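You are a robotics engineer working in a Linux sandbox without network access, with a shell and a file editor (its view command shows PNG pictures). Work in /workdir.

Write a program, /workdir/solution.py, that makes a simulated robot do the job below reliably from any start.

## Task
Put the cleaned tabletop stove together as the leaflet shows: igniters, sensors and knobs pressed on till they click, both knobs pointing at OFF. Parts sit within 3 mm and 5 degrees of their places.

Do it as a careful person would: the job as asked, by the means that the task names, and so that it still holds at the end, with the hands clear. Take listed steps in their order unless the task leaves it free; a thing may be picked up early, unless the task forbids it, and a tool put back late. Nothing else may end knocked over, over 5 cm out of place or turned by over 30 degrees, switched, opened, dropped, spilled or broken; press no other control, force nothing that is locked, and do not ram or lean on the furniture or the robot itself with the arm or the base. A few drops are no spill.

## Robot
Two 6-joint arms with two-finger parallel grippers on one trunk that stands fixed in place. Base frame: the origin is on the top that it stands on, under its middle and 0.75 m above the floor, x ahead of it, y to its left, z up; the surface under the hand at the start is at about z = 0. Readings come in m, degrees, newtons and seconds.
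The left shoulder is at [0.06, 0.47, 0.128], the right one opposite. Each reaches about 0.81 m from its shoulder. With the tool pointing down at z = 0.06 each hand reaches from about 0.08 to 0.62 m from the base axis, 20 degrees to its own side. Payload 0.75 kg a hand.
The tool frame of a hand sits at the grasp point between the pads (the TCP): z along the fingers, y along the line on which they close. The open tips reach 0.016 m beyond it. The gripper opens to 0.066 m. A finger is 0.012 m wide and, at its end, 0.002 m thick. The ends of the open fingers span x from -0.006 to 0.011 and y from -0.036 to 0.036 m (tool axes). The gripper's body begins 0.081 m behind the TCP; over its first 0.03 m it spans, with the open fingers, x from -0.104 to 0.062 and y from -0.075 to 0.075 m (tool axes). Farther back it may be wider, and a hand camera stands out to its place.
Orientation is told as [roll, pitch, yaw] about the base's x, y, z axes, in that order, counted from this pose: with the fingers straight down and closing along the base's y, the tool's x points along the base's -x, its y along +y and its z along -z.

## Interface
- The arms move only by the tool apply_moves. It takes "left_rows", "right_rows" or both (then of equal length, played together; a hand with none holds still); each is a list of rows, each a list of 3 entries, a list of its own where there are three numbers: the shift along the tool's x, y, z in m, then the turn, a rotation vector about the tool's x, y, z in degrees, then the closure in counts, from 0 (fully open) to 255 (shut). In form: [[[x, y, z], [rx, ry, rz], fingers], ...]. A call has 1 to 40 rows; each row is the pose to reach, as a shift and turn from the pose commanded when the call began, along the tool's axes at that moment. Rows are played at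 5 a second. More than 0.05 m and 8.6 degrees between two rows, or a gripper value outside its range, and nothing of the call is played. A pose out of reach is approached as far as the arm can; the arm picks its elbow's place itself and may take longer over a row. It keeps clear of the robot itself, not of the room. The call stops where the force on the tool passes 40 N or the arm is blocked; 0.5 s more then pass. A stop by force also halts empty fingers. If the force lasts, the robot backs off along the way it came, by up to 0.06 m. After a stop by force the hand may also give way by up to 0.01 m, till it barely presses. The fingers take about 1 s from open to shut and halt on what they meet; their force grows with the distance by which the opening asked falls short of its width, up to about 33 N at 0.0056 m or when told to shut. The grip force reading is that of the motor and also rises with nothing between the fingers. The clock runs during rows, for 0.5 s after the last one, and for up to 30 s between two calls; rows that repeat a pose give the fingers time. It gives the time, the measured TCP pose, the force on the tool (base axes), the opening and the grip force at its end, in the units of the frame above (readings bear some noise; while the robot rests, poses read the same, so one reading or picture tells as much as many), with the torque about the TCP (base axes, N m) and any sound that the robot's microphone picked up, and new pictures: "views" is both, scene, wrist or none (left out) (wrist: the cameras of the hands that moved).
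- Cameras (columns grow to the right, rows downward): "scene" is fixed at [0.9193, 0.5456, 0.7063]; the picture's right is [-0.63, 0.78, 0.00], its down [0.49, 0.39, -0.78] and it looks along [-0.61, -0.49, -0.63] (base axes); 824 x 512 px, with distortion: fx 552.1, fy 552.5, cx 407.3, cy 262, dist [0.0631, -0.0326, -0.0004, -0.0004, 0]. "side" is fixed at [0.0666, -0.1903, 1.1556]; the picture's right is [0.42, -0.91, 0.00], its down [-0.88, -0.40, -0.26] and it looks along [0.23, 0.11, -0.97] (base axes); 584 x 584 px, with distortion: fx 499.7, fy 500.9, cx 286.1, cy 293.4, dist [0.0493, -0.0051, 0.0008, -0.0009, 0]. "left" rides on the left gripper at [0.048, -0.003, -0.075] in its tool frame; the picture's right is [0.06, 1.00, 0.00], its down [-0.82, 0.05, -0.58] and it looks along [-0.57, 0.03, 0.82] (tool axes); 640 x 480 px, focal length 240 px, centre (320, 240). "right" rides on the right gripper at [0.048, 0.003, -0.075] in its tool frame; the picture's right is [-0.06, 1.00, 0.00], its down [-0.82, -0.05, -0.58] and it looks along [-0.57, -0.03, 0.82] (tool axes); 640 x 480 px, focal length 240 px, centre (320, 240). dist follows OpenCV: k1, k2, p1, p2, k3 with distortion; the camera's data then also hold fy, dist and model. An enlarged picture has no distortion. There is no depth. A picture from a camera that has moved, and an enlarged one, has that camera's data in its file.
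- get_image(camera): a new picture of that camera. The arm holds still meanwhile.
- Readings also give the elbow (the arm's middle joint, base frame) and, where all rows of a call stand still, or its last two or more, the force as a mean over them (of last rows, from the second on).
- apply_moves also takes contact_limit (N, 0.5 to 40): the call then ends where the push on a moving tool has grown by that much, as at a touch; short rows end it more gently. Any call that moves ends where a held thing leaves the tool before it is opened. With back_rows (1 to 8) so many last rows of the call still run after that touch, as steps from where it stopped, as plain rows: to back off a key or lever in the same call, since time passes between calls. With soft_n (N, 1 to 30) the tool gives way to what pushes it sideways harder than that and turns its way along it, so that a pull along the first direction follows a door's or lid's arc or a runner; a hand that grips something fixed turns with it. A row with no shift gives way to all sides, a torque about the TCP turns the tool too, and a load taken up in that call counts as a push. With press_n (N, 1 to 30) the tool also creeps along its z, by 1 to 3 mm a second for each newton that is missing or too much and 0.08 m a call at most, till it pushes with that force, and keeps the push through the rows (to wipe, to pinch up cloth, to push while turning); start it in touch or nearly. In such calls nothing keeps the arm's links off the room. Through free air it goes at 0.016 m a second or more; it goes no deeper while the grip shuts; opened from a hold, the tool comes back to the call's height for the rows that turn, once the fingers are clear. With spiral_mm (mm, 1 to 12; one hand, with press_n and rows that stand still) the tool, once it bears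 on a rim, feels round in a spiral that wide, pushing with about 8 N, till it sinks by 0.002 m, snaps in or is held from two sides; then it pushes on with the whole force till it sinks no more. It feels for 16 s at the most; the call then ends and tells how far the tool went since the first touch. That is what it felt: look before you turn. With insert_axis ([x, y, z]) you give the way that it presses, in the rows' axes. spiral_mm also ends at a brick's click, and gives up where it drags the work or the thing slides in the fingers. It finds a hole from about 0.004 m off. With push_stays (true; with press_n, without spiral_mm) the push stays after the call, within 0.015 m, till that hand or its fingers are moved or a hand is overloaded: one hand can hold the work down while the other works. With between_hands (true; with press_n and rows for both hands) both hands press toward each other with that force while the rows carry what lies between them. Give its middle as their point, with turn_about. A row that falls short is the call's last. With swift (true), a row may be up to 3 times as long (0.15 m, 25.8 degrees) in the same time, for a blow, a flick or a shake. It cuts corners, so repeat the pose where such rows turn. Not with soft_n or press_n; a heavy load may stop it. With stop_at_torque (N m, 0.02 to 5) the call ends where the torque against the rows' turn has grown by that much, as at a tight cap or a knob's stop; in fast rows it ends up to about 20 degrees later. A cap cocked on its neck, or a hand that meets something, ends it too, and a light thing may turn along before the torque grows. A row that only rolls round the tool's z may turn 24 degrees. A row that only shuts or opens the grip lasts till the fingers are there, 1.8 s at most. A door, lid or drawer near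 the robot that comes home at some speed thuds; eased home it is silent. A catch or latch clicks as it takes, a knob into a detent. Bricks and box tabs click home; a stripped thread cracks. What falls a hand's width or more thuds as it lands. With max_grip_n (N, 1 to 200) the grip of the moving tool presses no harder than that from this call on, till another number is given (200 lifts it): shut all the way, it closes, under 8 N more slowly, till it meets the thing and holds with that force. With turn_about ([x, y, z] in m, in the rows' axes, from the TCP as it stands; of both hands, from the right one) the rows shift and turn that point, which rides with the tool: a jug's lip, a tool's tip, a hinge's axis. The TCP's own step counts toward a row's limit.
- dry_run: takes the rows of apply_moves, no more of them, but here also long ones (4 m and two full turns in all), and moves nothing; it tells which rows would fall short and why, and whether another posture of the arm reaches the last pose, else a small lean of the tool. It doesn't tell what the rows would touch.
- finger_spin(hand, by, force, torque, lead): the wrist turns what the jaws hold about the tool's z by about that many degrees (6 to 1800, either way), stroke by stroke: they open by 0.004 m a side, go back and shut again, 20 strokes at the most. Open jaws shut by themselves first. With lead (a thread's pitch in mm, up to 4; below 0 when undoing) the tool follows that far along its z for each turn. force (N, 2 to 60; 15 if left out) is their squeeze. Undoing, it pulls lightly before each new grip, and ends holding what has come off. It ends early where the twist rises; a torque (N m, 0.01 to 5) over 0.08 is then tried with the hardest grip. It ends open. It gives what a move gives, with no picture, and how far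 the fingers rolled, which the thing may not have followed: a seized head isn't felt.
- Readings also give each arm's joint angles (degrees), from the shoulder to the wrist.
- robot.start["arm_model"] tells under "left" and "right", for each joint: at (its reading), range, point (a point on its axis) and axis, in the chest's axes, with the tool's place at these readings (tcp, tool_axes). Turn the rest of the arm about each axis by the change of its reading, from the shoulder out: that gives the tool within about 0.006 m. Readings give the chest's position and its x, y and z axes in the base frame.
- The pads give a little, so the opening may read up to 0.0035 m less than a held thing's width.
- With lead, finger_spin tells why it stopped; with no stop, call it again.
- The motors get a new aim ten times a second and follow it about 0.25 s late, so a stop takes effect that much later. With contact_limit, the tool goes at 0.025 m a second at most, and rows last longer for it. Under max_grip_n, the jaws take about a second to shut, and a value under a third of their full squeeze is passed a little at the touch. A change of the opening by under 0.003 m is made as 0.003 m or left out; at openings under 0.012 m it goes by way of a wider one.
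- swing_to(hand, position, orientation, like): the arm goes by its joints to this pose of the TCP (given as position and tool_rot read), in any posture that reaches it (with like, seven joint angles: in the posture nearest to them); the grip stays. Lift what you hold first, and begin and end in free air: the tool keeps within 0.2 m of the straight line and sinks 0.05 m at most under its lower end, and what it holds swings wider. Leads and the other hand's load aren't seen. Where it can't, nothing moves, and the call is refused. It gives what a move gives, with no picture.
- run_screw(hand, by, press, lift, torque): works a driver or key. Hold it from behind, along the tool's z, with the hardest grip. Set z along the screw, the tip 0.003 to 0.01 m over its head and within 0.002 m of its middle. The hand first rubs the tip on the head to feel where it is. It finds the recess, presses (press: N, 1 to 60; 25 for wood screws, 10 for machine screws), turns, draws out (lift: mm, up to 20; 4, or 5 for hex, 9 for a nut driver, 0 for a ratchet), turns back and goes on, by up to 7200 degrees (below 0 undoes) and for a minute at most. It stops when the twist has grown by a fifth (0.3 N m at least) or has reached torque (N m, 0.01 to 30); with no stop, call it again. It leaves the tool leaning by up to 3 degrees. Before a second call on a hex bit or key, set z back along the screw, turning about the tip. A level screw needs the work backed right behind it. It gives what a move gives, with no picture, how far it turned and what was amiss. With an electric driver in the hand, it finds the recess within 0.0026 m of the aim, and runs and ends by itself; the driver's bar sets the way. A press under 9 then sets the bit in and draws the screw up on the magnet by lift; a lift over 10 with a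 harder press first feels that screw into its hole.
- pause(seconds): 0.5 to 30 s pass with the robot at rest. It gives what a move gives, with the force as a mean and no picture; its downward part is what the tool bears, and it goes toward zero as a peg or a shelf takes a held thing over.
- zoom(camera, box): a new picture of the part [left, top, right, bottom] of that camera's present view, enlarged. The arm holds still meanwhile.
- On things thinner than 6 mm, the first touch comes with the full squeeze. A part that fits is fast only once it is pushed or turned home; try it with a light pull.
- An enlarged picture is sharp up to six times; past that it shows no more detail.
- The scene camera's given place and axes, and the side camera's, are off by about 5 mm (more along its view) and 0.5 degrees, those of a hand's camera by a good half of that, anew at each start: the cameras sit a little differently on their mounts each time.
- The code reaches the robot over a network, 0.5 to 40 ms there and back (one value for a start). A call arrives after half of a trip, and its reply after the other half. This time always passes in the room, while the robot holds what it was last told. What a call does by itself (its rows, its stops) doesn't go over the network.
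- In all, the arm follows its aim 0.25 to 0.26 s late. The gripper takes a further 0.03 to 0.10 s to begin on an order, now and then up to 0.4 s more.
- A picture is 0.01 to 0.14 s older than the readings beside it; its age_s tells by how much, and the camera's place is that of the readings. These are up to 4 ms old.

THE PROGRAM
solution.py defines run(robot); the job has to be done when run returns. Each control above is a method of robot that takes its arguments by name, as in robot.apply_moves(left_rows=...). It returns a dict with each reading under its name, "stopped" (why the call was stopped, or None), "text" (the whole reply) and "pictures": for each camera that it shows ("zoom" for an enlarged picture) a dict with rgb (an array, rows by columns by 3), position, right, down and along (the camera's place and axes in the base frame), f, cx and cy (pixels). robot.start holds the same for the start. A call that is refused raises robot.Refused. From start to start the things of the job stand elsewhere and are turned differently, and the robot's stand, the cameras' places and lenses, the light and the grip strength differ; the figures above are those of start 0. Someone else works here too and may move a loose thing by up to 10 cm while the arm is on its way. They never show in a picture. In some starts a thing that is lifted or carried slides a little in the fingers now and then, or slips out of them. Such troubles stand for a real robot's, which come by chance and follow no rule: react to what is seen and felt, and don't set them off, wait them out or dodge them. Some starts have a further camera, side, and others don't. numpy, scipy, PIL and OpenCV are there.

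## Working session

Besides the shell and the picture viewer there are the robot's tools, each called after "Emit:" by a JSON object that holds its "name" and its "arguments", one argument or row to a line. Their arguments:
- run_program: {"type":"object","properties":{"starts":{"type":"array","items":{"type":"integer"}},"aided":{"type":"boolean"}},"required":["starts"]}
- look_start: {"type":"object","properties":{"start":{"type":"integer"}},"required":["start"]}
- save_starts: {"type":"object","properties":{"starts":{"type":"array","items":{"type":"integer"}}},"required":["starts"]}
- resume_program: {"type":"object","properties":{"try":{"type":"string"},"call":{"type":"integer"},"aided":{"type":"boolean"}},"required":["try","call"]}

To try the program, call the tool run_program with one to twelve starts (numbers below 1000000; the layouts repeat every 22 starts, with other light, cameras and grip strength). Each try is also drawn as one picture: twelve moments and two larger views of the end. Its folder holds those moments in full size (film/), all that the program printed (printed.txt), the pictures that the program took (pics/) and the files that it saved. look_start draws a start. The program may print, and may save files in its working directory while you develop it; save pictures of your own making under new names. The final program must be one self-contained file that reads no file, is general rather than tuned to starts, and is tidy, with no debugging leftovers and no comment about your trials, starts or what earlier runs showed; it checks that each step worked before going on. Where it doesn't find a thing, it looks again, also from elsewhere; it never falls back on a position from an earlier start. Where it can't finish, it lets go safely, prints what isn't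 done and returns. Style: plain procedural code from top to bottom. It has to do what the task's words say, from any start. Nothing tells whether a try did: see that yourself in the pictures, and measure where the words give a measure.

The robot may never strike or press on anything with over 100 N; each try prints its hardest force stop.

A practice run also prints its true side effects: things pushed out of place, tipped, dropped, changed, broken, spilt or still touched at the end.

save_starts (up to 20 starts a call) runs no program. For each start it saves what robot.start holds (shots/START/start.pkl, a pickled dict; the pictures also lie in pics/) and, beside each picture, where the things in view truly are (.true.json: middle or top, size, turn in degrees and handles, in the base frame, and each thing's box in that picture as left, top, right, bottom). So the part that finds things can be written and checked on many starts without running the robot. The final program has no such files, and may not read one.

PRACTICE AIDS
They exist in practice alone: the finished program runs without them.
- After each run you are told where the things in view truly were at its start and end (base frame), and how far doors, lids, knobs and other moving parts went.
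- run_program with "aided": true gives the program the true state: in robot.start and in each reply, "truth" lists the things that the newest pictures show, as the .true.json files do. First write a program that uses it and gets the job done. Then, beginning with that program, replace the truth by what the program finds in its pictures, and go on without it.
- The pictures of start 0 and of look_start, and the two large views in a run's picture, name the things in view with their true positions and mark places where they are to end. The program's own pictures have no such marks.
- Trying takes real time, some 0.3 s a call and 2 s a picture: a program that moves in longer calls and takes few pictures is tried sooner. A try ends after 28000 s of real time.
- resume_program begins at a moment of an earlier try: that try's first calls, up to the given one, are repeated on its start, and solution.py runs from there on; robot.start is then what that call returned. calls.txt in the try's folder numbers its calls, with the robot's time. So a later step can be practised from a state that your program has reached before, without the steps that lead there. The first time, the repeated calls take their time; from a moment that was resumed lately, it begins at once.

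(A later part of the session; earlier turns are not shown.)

```bash
cd /workdir && cat src/c_vision.py src/d_stove.py src/e_calibrate.py
```

```text
# ---------------------------------------------------------------- pictures and outlines

WHOLE, NEARER = (0, 0, 640, 480), (120, 0, 520, 300)
FOCAL = 240.3
BRIGHTER, DARKER, WARMER, LESS_RED = (0.33, 0.33, 0.33), (-0.33, -0.33, -0.33), (0.8, 0.5, -0.7), (-1, 0.3, 0.9)


def rings(*profile, at=(0, 0), count=72):
    """Points on level circles, each given as (radius, height) in mm."""
    angles = np.arange(count) * 2 * np.pi / count
    return MM * np.vstack([np.c_[at[0] + r * np.cos(angles), at[1] + r * np.sin(angles), np.full(count, z)]
                           for r, z in profile])


def block(xs, ys, zs):
    """The corners of a box, given in mm."""
    return MM * np.array(list(itertools.product(xs, ys, zs)), float)


def finger(sign, gap):
    """The corners of one finger in the hand's frame."""
    corners = np.vstack([block((-5.2, 5.2), (0, 1.4), (0,)), block((-30, 24), (5.5, 29), (-68,))])
    return (corners + [0, gap / 2, 0]) * [1, sign, 1]


def camera_pose(picture):
    pose = pose_of(picture["position"])
    pose[:3, :3] = Rotation.from_matrix(np.array([picture["right"], picture["down"], picture["along"]]).T).as_matrix()
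    return pose


def camera_at(arm, q):
    return tcp_pose(arm, q + arm["offsets"]) @ arm["mount"]


def look(arm, box=WHOLE):
    """A picture of the hand's camera, with where that camera truly is and what the fingers hide in it."""
    robot, name = arm["robot"], arm["name"]
    reply = robot.get_image(camera=name) if box == WHOLE else robot.zoom(camera=name, box=list(box))
    picture = next(iter(reply["pictures"].values()))
    view = dict(arm=arm, image=picture["rgb"].astype(np.float32), f=picture["f"], gap=arm["gap"],
                centre=np.array([picture["cx"], picture["cy"]]),
                joints=tcp_joints(arm, camera_pose(picture) @ inverse(arm["told_mount"])))
    place_view(view)
    return view


def place_view(view):
    view["hand"] = hand_at(view["arm"], view["joints"])
    view["camera"] = camera_at(view["arm"], view["joints"])
    view["hidden"] = covered(view, [moved(view["hand"], finger(sign, view["gap"])) for sign in (-1, 1)], 2)


def project(view, points, camera=None):
    camera = view["camera"] if camera is None else camera
    local = (points - camera[:3, 3]) @ camera[:3, :3]
    return view["centre"] + view["f"] * local[..., :2] / np.maximum(local[..., 2:], 1e-3)


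def covered(view, solids, margin):
    """The pixels that convex solids cover, widened by a margin in pixels of the whole picture."""
    mask = np.zeros(view["image"].shape[:2], np.uint8)
    for solid in solids:
        hull = cv2.convexHull(np.clip(project(view, solid), -9999, 9999).astype(np.int32))
        cv2.fillConvexPoly(mask, hull, 1)
        cv2.polylines(mask, [hull], True, 1, 1 + int(2 * margin * view["f"] / FOCAL))
    return mask > 0


def in_sight(view, pixels):
    rows, columns = view["hidden"].shape
    inside = (pixels > 3).all(-1) & (pixels < [columns - 3, rows - 3]).all(-1)
    spots = np.where(inside[..., None], pixels, 0).astype(int)
    return inside & ~view["hidden"][spots[..., 1], spots[..., 0]]


def outline(view, solid, pose, spacing=4):
    """Points along the outline of a convex solid, in its own frame, with their pixels and outward normals."""
    rays = moved(pose, solid) - view["camera"][:3, 3]
    flat = rays[:, :2] / np.maximum(-rays[:, 2:], 5 * MM)
    corners = solid[cv2.convexHull(flat.astype(np.float32), returnPoints=False)[:, 0]]
    corners = np.vstack([corners, corners[:1]])
    along = np.r_[0, np.cumsum(np.linalg.norm(np.diff(corners, axis=0), axis=1))]
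    count = np.clip(along[-1] * view["f"] / np.linalg.norm(rays.mean(0)) / spacing, 24, 200)
    steps = (np.arange(int(count)) + 0.5) * along[-1] / int(count)
    points, ahead = (np.stack([np.interp(s, along, c) for c in corners.T], 1) for s in (steps, steps + 1e-5))
    pixels = project(view, moved(pose, points))
    return points, pixels, unit(project(view, moved(pose, ahead)) - pixels)[:, ::-1] * [-1, 1]


def sample(image, pixels):
    pixels = (pixels - 0.5).astype(np.float32)
    return cv2.remap(image, pixels[..., 0], pixels[..., 1], cv2.INTER_LINEAR, borderMode=cv2.BORDER_REPLICATE)


def find_edges(view, pixels, normals, reach, change):
    """How far along each normal the nearest strong edge lies, and whether there is one.

    change weighs the colours by how they grow outward across the edge; with None, any change counts.
    """
    steps = np.arange(-reach - 3, reach + 3.01, 0.5)
    lines = pixels[:, None] + steps[:, None] * normals[:, None]
    across = (normals[:, ::-1] * [1, -1])[:, None]
    colours = sum(sample(view["image"], lines + k * across) for k in (-1, 0, 1)) / 3
    slope = 2 * gaussian_filter1d(colours, 2, axis=1, order=1)[:, 6:-6]
    strength = np.linalg.norm(slope, axis=2) / np.sqrt(3) if change is None else slope @ np.array(change)
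    steps = steps[6:-6]
    best = np.argmax(strength * np.exp(-0.5 * (steps / reach) ** 2), axis=1)
    inner = np.clip(best, 1, len(steps) - 2)
    a, b, c = (strength[np.arange(len(best)), inner + k] for k in (-1, 0, 1))
    shift = steps[inner] + 0.25 * np.clip((a - c) / np.minimum(a - 2 * b + c, -1e-6), -2, 2)
    return shift, (best == inner) & (b > 2.5)


def match_edges(view, shape, pose, reach):
    """For a shape, a list of (solid, change): its outline points, the edges found for them, the normals,
    and how many points should have been found."""
    found, shown, total = [(np.zeros((0, 3)), np.zeros((0, 2)), np.zeros((0, 2)))], 0, 0
    for solid, change in shape:
        points, pixels, normals = outline(view, solid, pose)
        seen = in_sight(view, pixels)
        shown, total = shown + seen.sum(), total + len(seen)
        if seen.any():
            shift, ok = find_edges(view, pixels[seen], normals[seen], np.clip(np.ptp(pixels, axis=0).max() / 3, 2, reach), change)
            found.append((points[seen][ok], (pixels[seen] + shift[:, None] * normals[seen])[ok], normals[seen][ok]))
    return tuple(np.concatenate(column) for column in zip(*found)) + (max(shown, min(0.6 * total, 80)),)


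def misfit(view, match, pose, camera=None):
    return ((project(view, moved(pose, match[0]), camera) - match[1]) * match[2]).sum(1)


def fit_shape(view, shape, guess, spread, slack, start=None):
    """Fits a shape's outlines to edges up to slack away; spread tells how far it may shift and turn on its own axes.

    Returns the pose and the share of the outline that then lies on an edge.
    """
    scale = view["f"] / np.linalg.norm(moved(guess, shape[0][0].mean(0)) - view["camera"][:3, 3])
    near = max(1, 0.35 * MM * scale)
    x = np.zeros(6) if start is None else start
    for reach in np.geomspace(max(slack * scale, 3 * near), 2 * near, 5):
        match = match_edges(view, shape, guess @ pose_of(x[:3], x[3:]), reach)
        x = best_fit(lambda y: misfit(view, match, guess @ pose_of(y[:3], y[3:])) / (reach / 4), spread, x, 2)
    pose = guess @ pose_of(x[:3], x[3:])
    return pose, (np.abs(misfit(view, match, pose)) < near).sum() / match[3]


def top_view(view, corner, size, height, grain):
    """The picture laid on a level plane, with x down the rows and y along them, and where it shows that plane."""
    x, y = (corner[k] + grain * np.arange(int(size[k] / grain)) for k in (0, 1))
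    pixels = project(view, np.stack(np.broadcast_arrays(x[:, None], y[None, :], height), -1))
    return sample(view["image"], pixels), in_sight(view, pixels)


def edge_field(image, seen, floor=2.0):
    """The edges of a picture as complex numbers of twice their angle, near one in size where they are clear."""
    smooth = cv2.GaussianBlur(image, (0, 0), 1.0)
    slope = (cv2.Sobel(smooth, -1, 0, 1) + 1j * cv2.Sobel(smooth, -1, 1, 0)) / 8
    return (slope ** 2).mean(2) / ((np.abs(slope) ** 2).mean(2) + floor ** 2) * seen


def circle_score(field, radius):
    """For each pixel, how much of a circle of this radius round it runs along edges."""
    steps = np.arange(-int(radius) - 3, int(radius) + 4)
    offset = steps[:, None] + 1j * steps[None, :]
    weight = np.exp(-0.5 * (np.abs(offset) - radius) ** 2)
    kernel = weight / weight.sum() * np.exp(2j * np.angle(offset))
    return sum(cv2.filter2D(part(field).astype(np.float32), -1, part(kernel).astype(np.float32),
                            borderType=cv2.BORDER_CONSTANT) for part in (np.real, np.imag))


# ---------------------------------------------------------------- the stove

# The stove's frame lies on its top, midway between the burners, with x from the knobs to the burners.
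STOVE_TOP = 57.7 * MM
BURNER_Y = 92.0
VALVE_X = -118.0
PIN = (-25.8, 28.1)
PLATE_TOP = 4.8


def stove_shape():
    corners = block((-143.2, 83.8), (-181, 181), (-46, -4))
    ball = unit(np.array(list(itertools.product((-1, -0.4, 0, 0.4, 1), repeat=3))))
    shape = [((corners[:, None] + 4 * MM * ball).reshape(-1, 3), DARKER)]
    for y in (BURNER_Y, -BURNER_Y):
        shape += [(rings((45.85, 0), (45.85, 3.8), (44.85, PLATE_TOP), at=(0, y)), WARMER),
                  (rings((6.8, PLATE_TOP), at=(PIN[0], y - PIN[1])), LESS_RED),
                  (rings((6.8, PLATE_TOP), at=(PIN[0], y + PIN[1])), DARKER),
                  (rings((11.6, 21.5), at=(0, y)), BRIGHTER),
                  (rings((8, 0), (8, 6.8), (7, 7.8), at=(VALVE_X, y)), WARMER)]
    return shape


def stove_solids():
    """The stove and the leaflet's stand behind it, whose leaning board is told as steps."""
    solids = [block((-147, 88), (-185, 185), (-58, 0)), block((108, 335), (-215, 215), (-58, -28))]
    solids += [block((x, x + 16), (-215, 215), (2.14 * (x - 135), 2.14 * (x - 120))) for x in range(112, 260, 16)]
    for y in (BURNER_Y, -BURNER_Y):
        solids += [rings((15, 0), (15, 22), at=(0, y), count=12), rings((8, 0), (8, 20), at=(VALVE_X, y), count=12)]
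        solids += [rings((3, 0), (3, 15), at=(PIN[0], y + side * PIN[1]), count=8) for side in (-1, 1)]
    return solids


STOVE_SHAPE, STOVE_SOLIDS = stove_shape(), stove_solids()


def stove_guesses(view):
    """Likely poses of the bare stove in a picture: two dark plates on a bright top, the burners' distance apart."""
    corner, grain = np.array([0.15, -0.5]), 3 * MM
    image, seen = top_view(view, corner, (0.55, 0.9), STOVE_TOP + PLATE_TOP * MM, grain)
    warmth = (image @ np.array(WARMER, np.float32)) * seen
    steps = np.arange(-24, 25)
    distance = np.hypot(steps[:, None], steps[None, :]) * grain
    inner, outer = (cv2.filter2D(warmth, -1, zone / zone.sum()) for zone in
                    (distance < 0.04, (distance > 0.05) & (distance < 0.066)))
    score = cv2.GaussianBlur((outer - inner) * (1 + circle_score(edge_field(image, seen), 0.046 / grain)), (0, 0), 1)
    peaks = np.argwhere((score == cv2.dilate(score, np.ones((15, 15)))) & (score > 0) & seen)
    peaks = sorted(peaks, key=lambda peak: -score[tuple(peak)])[:8]
    guesses = []
    for a, b in itertools.permutations(peaks, 2):
        across = (a - b) * grain
        if abs(np.hypot(*across) - 2 * BURNER_Y * MM) < 0.03 and across[1] > abs(across[0]):
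            guesses.append(pose_of((*(corner + (a + b) / 2 * grain), STOVE_TOP), (0, 0, np.arctan2(-across[0], across[1]))))
    return guesses[:4]


def locate_stove(view, guesses):
    """The pose of the stove as this picture shows it, however the camera is tilted, and how well it fits."""
    leans = [(0, 0), (3, 0), (-3, 0), (0, 3), (0, -3)]
    fits = [fit_shape(view, STOVE_SHAPE, guess, [0.02] * 3 + [0.08] * 3, 0.018, np.array([0, 0, 0, a, b, 0]) * DEG)
            for guess in guesses for a, b in leans]
    return max(fits, key=lambda fit: fit[1], default=(None, 0))


def viewing_pose(arm, target, distance, roll=0.0, lean=0.0, sideways=0.0):
    """A pose that shows the target above the fingertips, leaning outward by as much as the reach calls for, if any."""
    towards = np.asarray(target) - arm["shoulder"]
    bearing = np.arctan2(towards[1], towards[0])
    for extra in sorted(np.arange(-40, 61, 4) * DEG, key=abs):
        hand = hand_pose(target, bearing, -lean - extra, sideways) @ spin(-roll)
        hand = hand @ pose_of((0.15 * distance - 0.044, 0, 0.0915 - distance))
        if reachable(arm, hand):
            return hand
    return None


# ---------------------------------------------------------------- calibration

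ARM_SPREAD = np.r_[np.array([2, 1, 1, 4, 3, 3]) * DEG, [4 * MM] * 3, [0.4 * DEG] * 3]
FIRST_LOOKS = ((0.37, -0.08), (0.33, -0.16), (0.43, 0.0), (0.3, 0.0), (0.45, -0.18))
# What to look at on the stove (x, y), from how far, and the hand's roll, lean and sideways lean in degrees.
CALIBRATION_LOOKS = (((-0.05, 0.0), 0.27, 120, 5, 0), ((-0.05, 0.06), 0.2, 60, 5, 20), ((-0.02, 0.03), 0.25, 0, 30, 0),
                     ((-0.05, 0.09), 0.18, 0, 0, -20), ((-0.04, 0.07), 0.22, -70, 5, -15), ((-0.03, 0.03), 0.26, -130, 5, 10))


def parking_pose(arm):
    return hand_pose((0.26, 0.5 * arm["side"], 0.22))


def look_from(arm, hand):
    if hand is not None:
        follow(arm, arc(arm, hand_at(arm), hand), rest=2)
    return look(arm)


def adjust_arms(arms, views, values):
    """Fits the joints' offsets, the cameras' mounts and the stove's place to all the views of the stove."""
    def use(x):
        for arm, errors in zip(arms, x[4:].reshape(-1, 12)):
            arm.update(offsets=errors[:6], mount=arm["told_mount"] @ pose_of(errors[6:9], errors[9:]))
        return pose_of(x[:3] + STOVE_TOP * UP, (0, 0, x[3]))

    def residuals(x):
        stove = use(x)
        return np.concatenate([misfit(view, view["match"], stove, camera_at(view["arm"], view["joints"]))
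                               for view in views])

    values = best_fit(residuals, np.r_[1, 1, 0.3 * MM, 1, ARM_SPREAD, ARM_SPREAD], values)
    return values, use(values)


def calibrate(arms):
    """Shows each arm the stove from several sides, corrects its model from that, and returns the stove's pose."""
    views, values, stove = [], np.zeros(28), None
    for arm in arms:
        side = arm["side"]
        for x, y in FIRST_LOOKS:
            view = look_from(arm, viewing_pose(arm, (x, y, STOVE_TOP), 0.35, 40 * DEG * side, 20 * DEG))
            seen, share = locate_stove(view, stove_guesses(view) + [stove] * bool(views))
            if share > 0.65:
                break
        else:
            raise Trouble("the stove was not found")
        for next_look in CALIBRATION_LOOKS + (None,):
            if share > 0.6:
                view["match"] = match_edges(view, STOVE_SHAPE, seen, 2)
                values[:2] = values[:2] if views else seen[:2, 3]
                views.append(view)
                values, stove = adjust_arms(arms, views, values)
            if next_look:
                (x, y), distance, roll, lean, sideways = next_look
                view = look_from(arm, viewing_pose(arm, moved(stove, (x, y * side, 0)), distance,
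                                                   roll * DEG * side, lean * DEG, sideways * DEG * side))
                seen, share = locate_stove(view, [stove])
        if sum(view["arm"] is arm for view in views) < 4:
            raise Trouble("the %s hand's camera could not be calibrated" % arm["name"])
        follow(arm, arc(arm, hand_at(arm), parking_pose(arm)))
    return stove
```

```bash
cd /workdir && cat src/f_parts.py src/g_room.py
```

```text
# ---------------------------------------------------------------- the parts

LESS_BLUE, LESS_WHITE = (1, 0, -1), (0, -0.5, -0.5)
PAN_BARS = [moved(spin(k * np.pi / 2), block((36.2, 72.5), (-2.7, 2.7), (67,))) for k in range(4)]


def kind(colour, face, rim, shape, height, **more):
    """A kind of part, in its own frame (origin under its middle) and in mm.

    face is a circle (radius, height) that shows its colour, and rim the circle that it is first found by.
    """
    return dict(dict(colour=colour, face=face, rim=rim, shape=shape, hole=0, mark=None, clicks=0,
                     solids=[rings((rim[0], 0), (rim[0], height), count=24)]), **more)


def circles(*edges):
    return [(rings((radius, height)), change) for radius, height, change in edges]


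def plug(colour):
    shape = circles((6.1, 24, None)) + [(rings((6.1, 0), (6.1, 24), count=36), None), (rings((1.2, 34), count=12), None)]
    return kind(colour, (4.3, 25.5), (6.1, 24), shape, 34, clicks=19, entry=10, grips=[(0, 0, 12, 0, 11.2, 23)])


def burner_base(r):
    shape = circles((r - 0.3, 28, None), (r - 5, 26.5, None), (7, 21.7, BRIGHTER))
    return kind("grey", (r - 2, 28), (r - 0.3, 28), shape, 28, entry=17, grips=[(0, 0, 22.5, 0, 2 * r - 1.3, 66)])


def flame_ring(r):
    shape = circles((r - 0.3, 16, None), (r - 10.2, 16, None))
    return kind("yellow", (r - 5, 16), (r - 0.3, 16), shape, 16, entry=5.5, grips=[(0, 0, 9, 0, 2 * r - 1.3, 66)])


def burner_cap(r):
    shape = [(rings((r + 0.6, 5), (r + 0.6, 11.1), (0.7 * r, 13)), LESS_BLUE)]
    return kind("blue", (r / 2, 13), (r + 0.6, 9), shape, 14, entry=5, grips=[(0, 0, 6, 0, 2 * r - 0.9, 66)])


# A grip is (x, y, z of the fingers' ends, yaw in degrees, gap when held, gap to come with).
# entry is the height over its seat at which a part first meets what guides it. mark gives a part's turn:
# the radius and height of the circle on which bright features lie, and how many there are. A part that clicks
# can be pressed again with its grip raised by that much, so that the fingers bear on its shoulder.
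KINDS = {
    "plate": kind("grey", (92, 18), (100, 20), circles((100, 20, DARKER)), 26),
    "pan support": kind("grey", (70, 10.2), (72.8, 10.2), circles((72.8, 10.2, None), (66.8, 10.2, None))
                        + [(bar, None) for bar in PAN_BARS], 67, hole=66.8, mark=(50, 67, 4), entry=15,
                        solids=[rings((73, 0), (73, 10), count=24)] + [np.vstack([bar, bar * [1, 1, 0]]) for bar in PAN_BARS],
                        grips=[(-48, 0, 54, 180, 5.4, 24)]),
    "drip ring": kind("grey", (52, 3), (65.1, 15), circles((65.1, 15, None), (62.5, 15, None), (46.7, 3, None)), 15, hole=46.7, entry=4.8,
                      grips=[(0, y, 6.5, 0, 2.2, 15) for y in (-63.7, 63.7)]),
    "large burner cap": burner_cap(28), "small burner cap": burner_cap(22),
    "large flame ring": flame_ring(28), "small flame ring": flame_ring(22),
    "large burner base": burner_base(28), "small burner base": burner_base(22),
    "knob": kind("red", (13, 12), (18, 11), [(rings((18, 0), (18, 11.7)), LESS_RED),
                                             (block((1.9, 15.6), (-1.7, 1.7), (25,)), LESS_WHITE)], 25,
                 mark=(9, 25, 1), clicks=1.5, entry=12, grips=[(0, 0, 15.5, yaw, 8.6, 22) for yaw in (0, 180)]),
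    "bezel": kind("grey", (15, 8), (21, 8), circles((21, 8, None), (8.5, 8, None)), 8, entry=8,
                  grips=[(0, 0, 3.5, 0, 40.7, 55)]),
    "flame sensor": plug("copper"), "igniter": plug("grey"),
}


def colour_at(view, points):
    pixels = project(view, points)
    pixels = pixels[in_sight(view, pixels)]
    return np.median(sample(view["image"], pixels[None])[0], axis=0) + 1 if len(pixels) else np.ones(3, np.float32)


def colour_name(colour, table):
    """Names a colour by how it differs from the dark grey of the table beside it."""
    hue, saturation, value = cv2.cvtColor((colour / table)[None, None], cv2.COLOR_RGB2HSV)[0, 0]
    if saturation < 0.3:
        return "grey" if value > 1.12 else "dark"
    return "blue" if 180 < hue < 260 else "yellow" if 33 < hue < 70 else "copper" if 12 < hue <= 33 else "red"


def turned_to_mark(view, mark, pose):
    radius, height, count = mark
    brightness = sample(view["image"], project(view, moved(pose, rings((radius, height), count=180)))[None])[0, :, 1]
    folded = gaussian_filter1d(brightness.reshape(count, -1).mean(0), 1.5, mode="wrap")
    return pose @ spin(np.argmax(folded) * 2 * DEG)


def fit_standing(view, name, guess, slack):
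    """Fits a part that stands upright within slack of the guess."""
    part = KINDS[name]
    spread = [slack, slack, 0.5 * MM, 0.2 * DEG, 0.2 * DEG, 4 * DEG if part["mark"] else 1e-6]
    return fit_shape(view, part["shape"], guess, spread, slack)


def has_colour(view, part, pose):
    face, table = (colour_at(view, moved(pose, rings(circle))) for circle in (part["face"], np.add(part["rim"], (5, 0))))
    return colour_name(face, table) == part["colour"]


def detect(view, name):
    """The best fit of a part of this kind among the circles that a picture shows on the table."""
    part, grain = KINDS[name], 1.5 * MM
    corner = view["camera"][:2, 3] - 0.36
    image, seen = top_view(view, corner, (0.72, 0.72), part["rim"][1] * MM, grain)
    score = circle_score(edge_field(image, seen), part["rim"][0] * MM / grain)
    peaks = np.argwhere((score == cv2.dilate(score, np.ones((7, 7)))) & (score > 0.2))
    fits = []
    for peak in sorted(peaks, key=lambda peak: -score[tuple(peak)])[:8]:
        guess = pose_of((*(corner + peak * grain), 0))
        fits.append(fit_standing(view, name, turned_to_mark(view, part["mark"], guess) if part["mark"] else guess, 3 * MM))
    return max((fit for fit in fits if has_colour(view, part, fit[0])), key=lambda fit: fit[1], default=(None, 0))
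# ---------------------------------------------------------------- what stands where, and the ways between

ROBOT_SOLIDS = [rings((55, 0), (55, 500), count=16)] + [rings((98, 0), (98, 160), at=(60, y), count=24) for y in (470, -470)]
# Spots to look down on: x, y to the arm's side, and the camera's distance.
SURVEY_SPOTS = ((0.19, 0.03, 0.32), (0.3, 0.2, 0.41), (0.44, 0.27, 0.41), (0.3, 0.35, 0.41), (0.36, 0.49, 0.41))
FURTHER_SPOTS = [(x, y, 0.3) for x in (0.14, 0.26, 0.38, 0.5) for y in (0.08, 0.2, 0.32, 0.44, 0.56)]
MAP_CORNER, MAP_GRAIN, MAP_SIZE = np.array([-0.2, -0.9]), 2 * MM, (600, 900)


def new_world(arms, stove):
    things = [dict(name=name, pose=None, seen=False, fitted=False)
              for name in KINDS for _ in range(1 if name == "plate" or "small" in name or "large" in name else 2)]
    return dict(arms=arms, stove=stove, things=things, shape=list(STOVE_SHAPE))


def solids_of(thing):
    return [moved(thing["pose"], solid) for solid in KINDS[thing["name"]]["solids"]]


def obstacles(world, but=None, seen_only=False):
    others = [thing for thing in world["things"]
              if thing is not but and thing["pose"] is not None and (thing["seen"] or not seen_only)]
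    return [moved(world["stove"], solid) for solid in STOVE_SOLIDS] + [s for thing in others for s in solids_of(thing)]


def well_shown(view, name, pose):
    """Whether a picture would show a part at this pose fully, from above and large enough to be judged."""
    rim = moved(pose, rings(KINDS[name]["rim"]))
    pixels = project(view, rim)
    ray = unit(rim.mean(0) - view["camera"][:3, 3])
    return in_sight(view, pixels).mean() > 0.8 and ray[2] < -0.75 and np.ptp(pixels, axis=0).min() > 10


def take_stock(world, view, wanted=None):
    """Checks the loose things where a picture should show them, and looks in it for those that are missing."""
    for thing in world["things"]:
        name, pose, share = thing["name"], thing["pose"], 0
        if thing["fitted"] or any(arm["load"] is thing for arm in world["arms"]):
            continue
        rest = dict(view, hidden=view["hidden"] | covered(view, obstacles(world, thing, True) + ROBOT_SOLIDS, 0))
        if pose is not None and (thing is wanted or well_shown(rest, name, pose)):
            pose, share = fit_standing(view, name, pose, 4 * MM)
            if share<=0.6: dbg('lost',name,view['id'],share,thing['pose'][:3,3])  #dbg
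            thing["seen"] = share > 0.6
        if not thing["seen"]:
            pose, share = detect(rest, name)
            thing["seen"] = share > 0.72 and well_shown(rest, name, pose)
            if thing['seen']: dbg('found',name,view['id'],round(share,2),pose[:3,3])  #dbg
        if thing["seen"] and share:
            thing["pose"] = pose


def survey(world, spots, wanted):
    """Looks at the table from above these (arm, x, y, distance) in turn, until the wanted things have been seen."""
    for arm, x, y, distance in spots:
        if all(thing["seen"] for thing in wanted):
            return
        bearing = np.arctan2(y - arm["shoulder"][1], x - arm["shoulder"][0])
        hand = viewing_pose(arm, (x, y, 0), distance, wrapped(-arm["side"] * np.pi / 2 - bearing))
        heights = widened(height_map(obstacles(world) + ROBOT_SOLIDS), 20 * MM)
        if hand is not None and depth_in(heights, moved(hand, hand_cloud(FULL_GAP))) < -25 * MM:
            travel(world, arm, hand, FULL_GAP)
            take_stock(world, look(arm, NEARER))


def survey_spots(world, spots):
    return [(arm, x, y * arm["side"] - 0.04, distance) for arm in world["arms"] for x, y, distance in spots]


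def height_map(solids):
    heights = np.zeros(MAP_SIZE, np.float32)
    for solid in sorted(solids, key=lambda solid: solid[:, 2].max()):
        corners = np.round((solid[:, 1::-1] - MAP_CORNER[::-1]) / MAP_GRAIN).astype(np.int32)
        cv2.fillConvexPoly(heights, cv2.convexHull(corners), float(solid[:, 2].max()))
    return heights


def widened(heights, margin):
    size = 1 + 2 * int(round(margin / MAP_GRAIN))
    return cv2.dilate(heights, cv2.getStructuringElement(cv2.MORPH_ELLIPSE, (size, size)))


def depth_in(heights, points):
    """How far the worst of these points lies under the tops of things; below zero, how far above them."""
    cells = np.clip(np.round((points[:, :2] - MAP_CORNER) / MAP_GRAIN).astype(int), 0, np.array(MAP_SIZE) - 1)
    return (heights[cells[:, 0], cells[:, 1]] - points[:, 2]).max()


def hand_cloud(gap):
    """Points on the fingers, the gripper's body and its cameras, in the hand's frame."""
    points = []
    for h in np.r_[0:20:4, 20:92:8]:
        back, front, thick = (np.interp(h, (0, 16, 36, 52, 68), size) for size in
                              ((-5.2, -11, -20, -26, -32), (5.2, 9, 14, 20, 25), (2, 8, 17, 25, 29)))
        ys = 500 * gap + np.array([0, thick / 2, thick])
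        points.append(block(np.linspace(back, front, 5), np.r_[ys, -ys], (-h,)))
    for xs, half, zs in (((-41, 24), 77, (-91, -126)), ((24, 54), 22, (-88, -108)), ((-114, -41), 35, (-104, -150))):
        points.append(block(np.linspace(*xs, 5), np.linspace(-half, half, half // 6), zs))
    return np.vstack(points)


def travel(world, arm, goal, gap=None):
    """Parks the other arm and takes this one to a pose, with the fingers opened to a gap if one is given."""
    for other in world["arms"]:
        if other is not arm and np.linalg.norm(hand_at(other)[:3, 3] - parking_pose(other)[:3, 3]) > 0.03:
            carry(world, other, parking_pose(other))
            swing(other, parking_pose(other))
    if gap and gap < arm["gap"] - 1 * MM:
        set_fingers(arm, gap)
    carry(world, arm, goal)
    if gap and gap > arm["gap"] + 1 * MM:
        set_fingers(arm, gap)


def carry(world, arm, goal):
    """Moves the hand straight up, across at a height that clears everything, and straight down."""
    start = hand_at(arm)
    cloud = hand_cloud(arm["gap"])
    if arm["load"]:
        cloud = np.vstack([cloud] + [moved(arm["in_hand"], solid) for solid in KINDS[arm["load"]["name"]]["solids"]])
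    heights = widened(height_map(obstacles(world, arm["load"])), 20 * MM)
    way = [(hand[2, 3], depth_in(heights, moved(hand, cloud)) + 25 * MM) for hand in [start] + arc(arm, start, goal, 0.015)]
    level = max([z + depth for z, depth in way if depth > 0], default=0)
    corners = [start] + [raised(hand, max(level - hand[2, 3], 0)) for hand in (start, goal)] + [goal]
    follow(arm, [hand for a, b in zip(corners, corners[1:]) for hand in arc(arm, a, b) + [b]])


# ---------------------------------------------------------------- choosing a grip

PITCHES = np.array([0, -8, 8, -16, 16, -23, 23, -30, -36]) * DEG
ROOM = ((2 * MM, 1000), (4 * MM, 6), (8 * MM, 2), (14 * MM, 0.6))  # a margin, and the cost of not having it


def strain(arm, maps, hand, cloud, lift):
    """How awkward it is to bring the hand straight down to this pose; very large if it cannot be done."""
    if not reachable(arm, hand) or not reachable(arm, raised(hand, lift)):
        return 1000
    q = joints_for(arm, hand) / DEG
    points = moved(hand, cloud)
    cost = sum(weight * np.clip(depth_in(heights, points) / (4 * MM), 0, 1) for heights, (_, weight) in zip(maps, ROOM))
    return cost + (max(62 - q[2], 0) / 12) ** 2 + (q[3] / 40) ** 2 + (q[5] / 135) ** 8


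def plan_move(world, thing, target):
    """The best way to take a thing to a target pose: (cost, arm, grip, turn at taking, turn at placing)."""
    part = KINDS[thing["name"]]
    heights = height_map(obstacles(world, thing) + ROBOT_SOLIDS)
    maps = [widened(heights, margin) for margin, _ in ROOM]
    count = part["mark"][2] if part["mark"] else 24
    turns = [spin(2 * np.pi * k / count) for k in range(count)]
    plans = []
    for arm, (x, y, z, yaw, held, opening), pitch in itertools.product(world["arms"], part["grips"], PITCHES):
        grip = hand_pose(np.array([x, y, z]) * MM, yaw * DEG, pitch)
        cloud = hand_cloud((opening + 2) * MM)
        ends = [[strain(arm, maps, pose @ turn @ grip, cloud, lift) for turn in turns]
                for pose, lift in ((thing["pose"], 0.14), (target, 0.07))]
        cost = min(ends[0]) + min(ends[1]) + (pitch / (20 * DEG if pitch < 0 else 14 * DEG)) ** 2
        plans.append(dict(cost=cost, arm=arm, grip=grip, held=held * MM, opening=opening * MM,
                          take=turns[np.argmin(ends[0])], put=turns[np.argmin(ends[1])]))
    return min(plans, key=lambda plan: plan["cost"])
```

```bash
cd /workdir && cat src/h_work.py src/dev.py mk.sh
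```

```text
# ---------------------------------------------------------------- taking and fitting a part

# Offsets from its place at which a part is tried in turn.
SEARCH = [np.zeros(3)] * 2 + [r * MM * heading(k * np.pi / 3) for r in (1.5, 3) for k in (0, 3, 1, 4, 2, 5)]


def find(world, thing):
    """Looks for a thing that is not in its known place, beginning where it was last seen."""
    last = thing["pose"][:2, 3] if thing["pose"] is not None else np.zeros(2)
    for spots in (SURVEY_SPOTS, FURTHER_SPOTS):
        survey(world, sorted(survey_spots(world, spots), key=lambda spot: np.hypot(*(spot[1:3] - last))), [thing])
    if not thing["seen"]:
        raise Trouble("it was not found")


def frame_for(thing):
    return WHOLE if KINDS[thing["name"]]["hole"] else NEARER


def take(world, thing, plan):
    """Grips a thing, after two looks on the way down to see that everything is still in its place."""
    arm = plan["arm"]
    planned = [(other, other["pose"]) for other in world["things"] if other["pose"] is not None]
    top = max(solid[:, 2].max() for solid in solids_of(thing))
    for clearance in (max(0.09 - top, 0.045), 0.018):
        hand = thing["pose"] @ plan["take"] @ plan["grip"]
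        hand = raised(hand, top + clearance - hand[2, 3])
        if clearance > 0.04:
            travel(world, arm, hand, plan["opening"])
        else:
            follow(arm, arc(arm, hand_at(arm), hand, 0.015))
        take_stock(world, look(arm, frame_for(thing)), thing)
        if not thing["seen"] or any(np.linalg.norm((other["pose"] - pose)[:3, 3]) > 8 * MM for other, pose in planned):
            raise Trouble("something has been moved")
    lower(arm, thing["pose"] @ plan["take"] @ plan["grip"])
    set_fingers(arm, 0)
    dbg('gap',arm['gap'],round(plan['held'],4),arm['reply'][arm['name']+'_gripper_force'])  #dbg
    if abs(arm["gap"] - plan["held"]) > 1.6 * MM:
        raise Trouble("the grip missed it")
    arm["load"], arm["in_hand"] = thing, inverse(hand_at(arm)) @ thing["pose"] @ plan["take"]
    arm["in_hand"][1, 3] = inverse(plan["grip"])[1, 3]


def measure_load(arm):
    """Corrects where the held part lies in the hand; it may have slid along the fingers or turned between them."""
    view = look(arm, frame_for(arm["load"]))
    shape = [(moved(arm["in_hand"], solid), change) for solid, change in KINDS[arm["load"]["name"]]["shape"]]
    spread = [1.2 * MM, 0.8 * MM, 0.6 * MM, 0.7 * DEG, 2 * DEG, 0.3 * DEG]
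    best, slip = 0.45, np.eye(4)
    for x, y, z, turn in itertools.product((0, -2, 2), (0, -1.5, 1.5), (0, 1.5, 3, 5), (0, -6, 6)):
        guess = view["hand"] @ pose_of(np.array([x, y, z]) * MM, (0, turn * DEG, 0))
        pose, share = fit_shape(view, shape, guess, spread, 1.5 * MM)
        change = inverse(view["hand"]) @ pose
        merit = share - np.abs([change[0, 3] / MM, change[2, 3] / MM, turn_of(change)[1] / DEG]) @ (0.015, 0.03, 0.008)
        if merit > best and share > 0.58:
            best, slip = merit, change
    dbg('in hand',view['id'],round(best,2),1,slip[:3,3]/MM,turn_of(slip)/DEG,arm['gap'])  #dbg
    arm["in_hand"] = slip @ arm["in_hand"]


def load_at(arm):
    return hand_at(arm) @ arm["in_hand"]


def sink(arm, place, entry):
    """Lowers the held part until it rests, steering it to a place while it is above the entry height.

    Returns how high above that place it then is.
    """
    point, home, free = arm["in_hand"][:3, 3], place @ inverse(arm["in_hand"]), arm["push"]
    for _ in range(24):
        height = (load_at(arm) - place)[2, 3]
        if arm["push"] < free + 3.5:
            drop = 4 * MM if 5 * MM < height < entry - 3 * MM else 2.3 * MM
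            step_down(arm, raised(home, height - drop) if height > entry else raised(hand_at(arm), -drop), point)
        else:
            play(arm, [arm["aim"] + lead_for(arm, point, 2.5)] * 2)
            if (load_at(arm) - place)[2, 3] > height - 0.6 * MM:
                break
        dbg('  sink',(load_at(arm)-place)[:3,3]/MM,arm['push'])  #dbg
    dbg('rests',(load_at(arm)-place)[:3,3]/MM,arm['push'],free)  #dbg
    return (load_at(arm) - place)[2, 3]


def press(arm):
    """Pushes down harder and harder, within what the arm allows, until there is a click."""
    for _ in range(9):
        if "snap" in arm["sounds"] or arm["push"] > 29:
            break
        play(arm, [arm["aim"] + lead_for(arm, (0, 0, 0), 4)] * 2)
        dbg('  press',hand_at(arm)[:3,3]/MM,arm['push'])  #dbg
    dbg('pressed',arm['push'],arm['sounds'])  #dbg


def let_go(arm, opening):
    """Stops pushing, opens the fingers and lifts them clear."""
    relax(arm)
    arm["load"] = None
    set_fingers(arm, opening)
    follow(arm, arc(arm, hand_at(arm), raised(hand_at(arm), 0.05), 0.012))


def put(world, plan, place, offsets):
    """Carries the held part to a place and lowers it there, trying these offsets in turn if it meets a rim."""
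    arm, thing = plan["arm"], plan["arm"]["load"]
    part = KINDS[thing["name"]]
    entry = part["entry"] * MM
    for offset in offsets:
        target = pose_of(offset) @ place
        travel(world, arm, raised(target @ inverse(arm["in_hand"]), 0.062 if part["hole"] else entry + 0.028))
        if abs(arm["gap"] - plan["held"]) > 2.5 * MM:
            raise Trouble("it has shifted in the fingers")
        measure_load(arm)
        lower(arm, raised(target @ inverse(arm["in_hand"]), entry + 2.5 * MM), arm["in_hand"][:3, 3])
        if sink(arm, target, entry) < (5.5 if part["clicks"] else 2.6) * MM:
            return
    raise Trouble("it would not go in")


def check(arm, thing, place):
    """Looks whether a part sits at its place, from two heights if need be."""
    part = KINDS[thing["name"]]
    spread = [2 * MM, 2 * MM, 0.3 * MM, 0.3 * DEG, 0.3 * DEG, 4 * DEG if part["mark"] else 1e-6]
    for again in (False, True):
        if again:
            follow(arm, arc(arm, hand_at(arm), raised(hand_at(arm), 0.03)))
        view = look(arm, frame_for(thing))
        pose, share = fit_shape(view, part["shape"], place, spread, 4 * MM)
        off = inverse(place) @ pose
        dbg('check',view['id'],round(share,2),(pose-place)[:3,3]/MM,turn_of(off)/DEG)  #dbg
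        thing.update(pose=pose if share > 0.5 else place, seen=share > 0.5)
        if share > 0.5 and np.hypot(*off[:2, 3]) < 2.4 * MM and abs(yaw_of(off)) < 3.5 * DEG:
            return
    raise Trouble("it does not sit right")


def install(world, thing, plan, seat):
    """Takes a part, puts it on its seat, presses it till it clicks if it is to, and checks it."""
    arm, part, place = plan["arm"], KINDS[thing["name"]], seat @ plan["put"]
    take(world, thing, plan)
    arm["sounds"] = ""
    put(world, plan, place, SEARCH)
    if part["clicks"]:
        press(arm)
    thing["pose"] = place
    let_go(arm, plan["opening"])
    for _ in range(3):
        if part["clicks"] and "snap" not in arm["sounds"]:
            lower(arm, raised(place @ plan["grip"], part["clicks"] * MM))
            set_fingers(arm, 0)
            press(arm)
            let_go(arm, plan["opening"])
    if part["clicks"] and "snap" not in arm["sounds"]:
        raise Trouble("it did not click")
    check(arm, thing, place)
    thing["fitted"] = True


def recover(world, plan):
    """Frees the hand after a trouble: what it still holds goes back to where it came from."""
    arm, thing = plan["arm"], plan["arm"]["load"]
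    if thing and arm["gap"] > plan["held"] / 2:
        try:
            put(world, dict(plan, held=arm["gap"]), thing["pose"] @ plan["take"], [np.zeros(3)])
        except Trouble as trouble:
            print("putting back the %s: %s" % (thing["name"], trouble))
    elif thing:
        thing["seen"] = False
    if arm["closure"] == 255:
        let_go(arm, plan["opening"])


# ---------------------------------------------------------------- the job

def seats(x, z, y=0):
    return [pose_of(np.array([x, side * BURNER_Y + y, z]) * MM) for side in (1, -1)]


def leaflet():
    """The leaflet's steps: the parts' names with their seats on the stove, the left burner's before the right's."""
    steps = [("flame sensor", seats(PIN[0], PLATE_TOP, -PIN[1])), ("igniter", seats(PIN[0], PLATE_TOP, PIN[1])),
             ("drip ring", seats(0, 0))]
    for name, z in (("burner base", 4.8), ("flame ring", 27.5), ("burner cap", 37.5)):
        steps += [(size + name, [seat]) for size, seat in zip(("large ", "small "), seats(0, z))]
    return steps + [("pan support", seats(0, 0)), ("bezel", seats(VALVE_X, 0)), ("knob", seats(VALVE_X, 8))]


def fill_seat(world, name, seat):
    """Fits a part of this kind on a seat, trying again after troubles."""
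    things = [thing for thing in world["things"] if thing["name"] == name and not thing["fitted"]]
    TAG[0]=name  #dbg
    for _ in range(6):
        plan = None
        try:
            for thing in things:
                find(world, thing)
            thing = max(things, key=lambda thing: thing["pose"][1, 3] + 10 * thing["pose"][2, 3])
            plan = plan_move(world, thing, seat)
            dbg('==',name,plan['arm']['name'],round(plan['cost'],1),'pitch',round(np.arcsin(-plan['grip'][0,2])/DEG),thing['pose'][:3,3])  #dbg
            if plan["cost"] > 100:
                raise Trouble("there is no room to grip it")
            return install(world, thing, plan, seat)
        except Trouble as trouble:
            print("%s: %s" % (name, trouble))
            dbg('TROUBLE',name,trouble)  #dbg
            if plan:
                recover(world, plan)
    raise Trouble("the %s could not be fitted" % name)


def run(robot):
    arms = [new_arm(robot, name) for name in ("left", "right")]
    steps = [(name, seat) for name, places in leaflet() for seat in places]
    world = None
    try:
        for arm in arms:
            swing(arm, parking_pose(arm))
        world = new_world(arms, calibrate(arms))
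        LOG['world']=world; dbg('stove',world['stove'][:3,3],yaw_of(world['stove'])/DEG,*[a['offsets']/DEG for a in arms])  #dbg
        survey(world, survey_spots(world, SURVEY_SPOTS), world["things"])
        while steps:
            fill_seat(world, steps[0][0], world["stove"] @ steps[0][1])
            steps.pop(0)
        print("The stove is put together.")
    except Trouble as trouble:
        print("Stopped: %s. Not fitted: %s." % (trouble, ", ".join(name for name, _ in steps)))
    for arm in arms if world else []:
        try:
            carry(world, arm, parking_pose(arm))
        except Trouble as trouble:
            print("parking the %s arm: %s" % (arm["name"], trouble))


# ================= development harness =================
import pickle as _pickle, time as _time
LOG=dict(views=[],moves=[],notes=[]); TAG=['']; NCALL=[0]
def dbg(*a):
    t=' '.join(np.array2string(x,precision=1 if np.abs(x).max()>.7 or x.size<3 or np.abs(x).max()<.05 else 3,suppress_small=True) if isinstance(x,np.ndarray) else str(x) for x in a); LOG['notes'].append((NCALL[0],t)); open('dbg.txt','a').write('%d %s\n'%(NCALL[0],t))
_look=look; _take=take_readings
def _armstate(arm): return {k:(v.copy() if hasattr(v,'copy') else v) for k,v in arm.items() if k not in('robot','reply','load')}
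def look(arm,box=WHOLE):
    import inspect
    v=_look(arm,box)
    ok,jpg=cv2.imencode('.png',v['image'].astype(np.uint8))
    LOG['views'].append(dict(tag=TAG[0],caller=inspect.stack()[1].function,png=jpg,arm=_armstate(arm),box=box,nmove=len(LOG['moves']),truth=_TR[0],load=arm['load'] and arm['load']['name'],things=[dict(t) for t in LOG['world']['things']] if 'world' in LOG else None,stove=LOG['world']['stove'] if 'world' in LOG else None,**{k:v[k] for k in('f','gap','centre','joints')}))
    v['id']=len(LOG['views'])-1; LOG['views'][-1]['call']=NCALL[0]; LOG['views'][-1]['told']=v.get('told')
    return v
def take_readings(arm,reply):
    _take(arm,reply)
    LOG['moves'].append(dict(tag=TAG[0],name=arm['name'],joints=arm['joints'],aim=arm.get('aim'),call=NCALL[0],offsets=arm['offsets'],reply={k:v for k,v in reply.items() if k not in('pictures','truth','text','arm_model')}))
_TR=[None]
class _Spy:
    def __init__(s,r): s._r=r; s.start=r.start; s.Refused=r.Refused
    def __getattr__(s,n):
        f=getattr(s._r,n)
        def g(**kw):
            NCALL[0]+=1; r=f(**kw)
            if r.get('stopped') or r.get('heard') or 'out of reach' in r['text']: dbg('   reply:',r.get('stopped'),r.get('heard'),[l for l in r['text'].split('\n') if 'reach' in l])
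            if r.get('truth'): _TR[0]=r['truth']
            return r
        return g
_run=run
def run(robot):
    np.set_printoptions(precision=4,suppress=True,linewidth=200)
    LOG['truth0']=robot.start.get('truth')
    try: _run(_Spy(robot))
    finally:
        w=LOG.pop('world',None)
        if w: LOG['stove']=w['stove']; LOG['things']=w['things']
        _pickle.dump(LOG,open('log.pkl','wb'))
#!/bin/bash
# builds solution.py with the harness; "final" builds it without
cd /workdir/src
if [ "$1" = final ]; then for f in [a-z]_*.py; do grep -v '#dbg' $f; echo; echo; done | python3 -c "import sys;sys.stdout.write(sys.stdin.read().rstrip()+'\n')" > ../solution.py
else for f in [a-z]_*.py "$@" dev.py; do cat $f; echo; echo; done > ../solution.py; fi
python3 -m py_compile ../solution.py
```

View /workdir/start0/pics/000_scene.png

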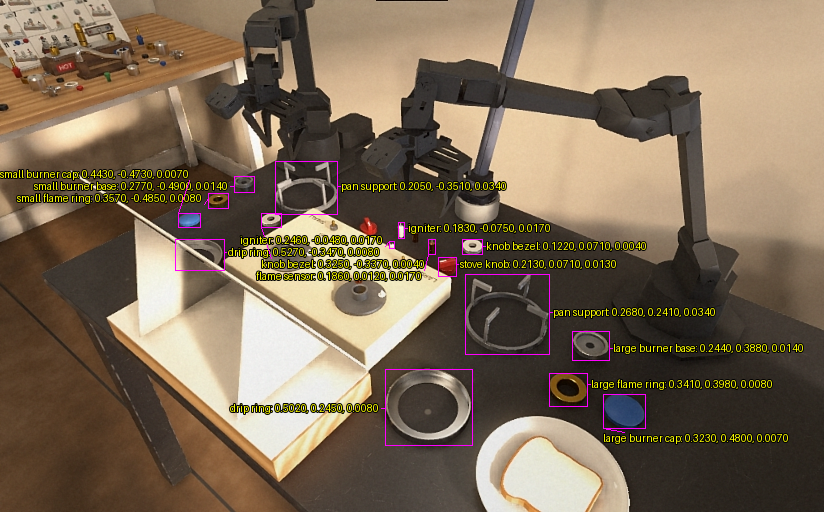

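```bash
cd /workdir && ls runs | tail -30; cat off.py; cat src/exp6.py; ls tmp; grep -h "TROUBLE" runs/022*/dbg.txt | sed 's/^[0-9]* //' | sort | uniq -c
```

```text
020_start13
020_start16
020_start17
020_start2
020_start3
020_start4
020_start5
020_start6
020_start7
020_start9
021_start22
021_start23
021_start24
021_start25
021_start26
021_start31
021_start38
021_start39
022_start44
022_start45
022_start46
022_start47
022_start49
022_start50
022_start51
022_start53
022_start55
022_start57
022_start60
022_start61
"""offline helpers: loads the sources and logs"""
import pickle,sys,glob,os,numpy as np,cv2,mont
np.set_printoptions(precision=4,suppress=True,linewidth=200)
for _f in sorted(glob.glob('/workdir/src/[a-z]_*.py')): exec(compile(open(_f).read(),_f,'exec'))
def dbg(*a): pass
def load(run):
    d=run if os.path.isdir(run) else f'/workdir/runs/{run}'
    return pickle.load(open(d+'/log.pkl','rb'))
def mkview(l,arm=None):
    v=dict(l); v['arm']=arm if arm is not None else dict(l['arm']); v['image']=cv2.imdecode(l['png'],1).astype(np.float32); place_view(v); return v
def draw(v,shapes=(),gam=1.,txt=None,hid=False):
    im=(255*(v['image'][:,:,::-1]/255)**gam).astype(np.uint8).copy()
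    if hid:
        c,_=cv2.findContours(v['hidden'].astype(np.uint8),cv2.RETR_LIST,cv2.CHAIN_APPROX_NONE); cv2.drawContours(im,c,-1,(0,255,255),1)
    for k,(shape,pose) in enumerate(shapes):
        for sol in shape:
            P,px,n=outline(v,sol[0],pose,5); px=px[in_sight(v,px)]
            for p in px: cv2.circle(im,tuple(((p-.5)*16).astype(int)),12,[(0,255,0),(255,0,255),(255,255,0),(0,0,255)][k%4],-1,cv2.LINE_AA,4)
    if txt: cv2.putText(im,txt,(4,20),0,.6,(0,255,0),2)
    return im
# experiment: drop every part once on its way, note how it lands, go on whatever happens
RNG=[None]; ARMED=[False]
_order=order
def order(arm,control,**kw):
    import inspect
    key=arm['name']+'_rows'
    if ARMED[0] and arm['load'] and control=='apply_moves' and any(f.function=='carry' for f in inspect.stack()[:5]):
        ARMED[0]=False
        rows=kw[key]; k=int(RNG[0].integers(3,len(rows))); rows=[list(r) for r in (rows+rows[-1:]*2)[:k+2]]
        for r in rows[k:]: r[2]=max(0,int(255*(1-(arm['gap']+.012)/FULL_GAP)))
        before=tcp_pose(arm,arm['aim']); _order(arm,control,**{key:rows},views='none')
        arm['aim']=tcp_joints(arm,before@pose_of(rows[-1][0],np.array(rows[-1][1])*DEG))
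        dbg('DROP',arm['load']['name'],k,len(kw[key]),load_at(arm)[:3,3],'from',arm['load']['pose'][:3,3])
        set_fingers(arm,0)
        raise Trouble('the held thing left the tool')
    _order(arm,control,**kw)
def run(robot):
    RNG[0]=np.random.default_rng(int(abs(robot.start['left_position'][0]*1e5)+abs(robot.start['right_position'][1]*1e7)))
    arms = [new_arm(robot, name) for name in ("left", "right")]
    for arm in arms: swing(arm, parking_pose(arm))
    world = new_world(arms, calibrate(arms)); LOG['world']=world
    survey(world, survey_spots(world, SURVEY_SPOTS), world["things"])
    for name,seat in [(name, seat) for name, places in leaflet() for seat in places]:
        TAG[0]=name; seat=world['stove']@seat
        things=[t for t in world['things'] if t['name']==name and not t['fitted']]
        try:
            for t in things: find(world,t)
            thing=max(things,key=lambda t:t['pose'][1,3]); plan=plan_move(world,thing,seat); arm=plan['arm']
            ARMED[0]=RNG[0].random()<.5
            try: install(world,thing,plan,seat); continue
            except Trouble as t:
                dbg('TROUBLE',name,t); at=load_at(arm)[:3,3] if arm['load'] else None; ARMED[0]=False
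                recover(world,plan)
            if at is not None:
                for dist,lean in((.24,0),(.22,20)):
                    hand=viewing_pose(arm,(at[0],at[1],.04),dist,0,lean*DEG)
                    if hand is not None:
                        travel(world,arm,hand,FULL_GAP); v=look(arm,WHOLE); T=[(t['name'],t['centre'],t['tilt'],t['yaw']) for t in (_TR[0] or []) if name.split()[-1] in t['name']]
                        v=look(arm,NEARER); take_stock(world,v)
                dbg('LANDED',name,v['id'],thing['seen'],T)
            if thing['seen']: fill_seat(world,name,seat)
            else: thing.update(fitted=True,pose=pose_of((at[0],at[1],.06*(abs(at[1]-world['stove'][1,3])<.19))))
        except Trouble as t:
            dbg('GAVE UP',name,t)
            if things: things[0]['fitted']=True
Cs.pkl
Cs2.pkl
a.png
a1.png
a2.png
a3.png
b.png
cal1.py
det.py
drift.py
fs.py
ih.py
lag2.py
loc.py
ls.py
ml.py
mv.py
obs.py
obs2.py
pl.py
pol.py
shp.py
shp2.py
shp3.py
sid.py
st.py
sv.py
v1.py
v2.py
v3.py
v4.py
var.py
zm.py
zs.pkl
zs.py
      1 TROUBLE bezel stopped in row 10 (left hand): the held thing left the tool; the commanded pose is now the measured one
      1 TROUBLE drip ring something has been moved
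      8 TROUBLE knob it does not sit right
      3 TROUBLE knob it was not found
      1 TROUBLE knob it would not go in
      1 TROUBLE knob something has been moved
      1 TROUBLE large burner cap stopped in row 5 (left hand): the held thing left the tool; the commanded pose is now the measured one
      1 TROUBLE large burner cap stopped in row 6 (left hand): the held thing left the tool; the commanded pose is now the measured one
      1 TROUBLE large flame ring something has been moved
      1 TROUBLE pan support something has been moved
      1 TROUBLE pan support stopped in row 40 (right hand): the arm was blocked; the commanded pose is now the measured one
      3 TROUBLE pan support the arm fell short
      1 TROUBLE pan support the grip missed it
      1 TROUBLE small burner base something has been moved
      1 TROUBLE small flame ring something has been moved
```

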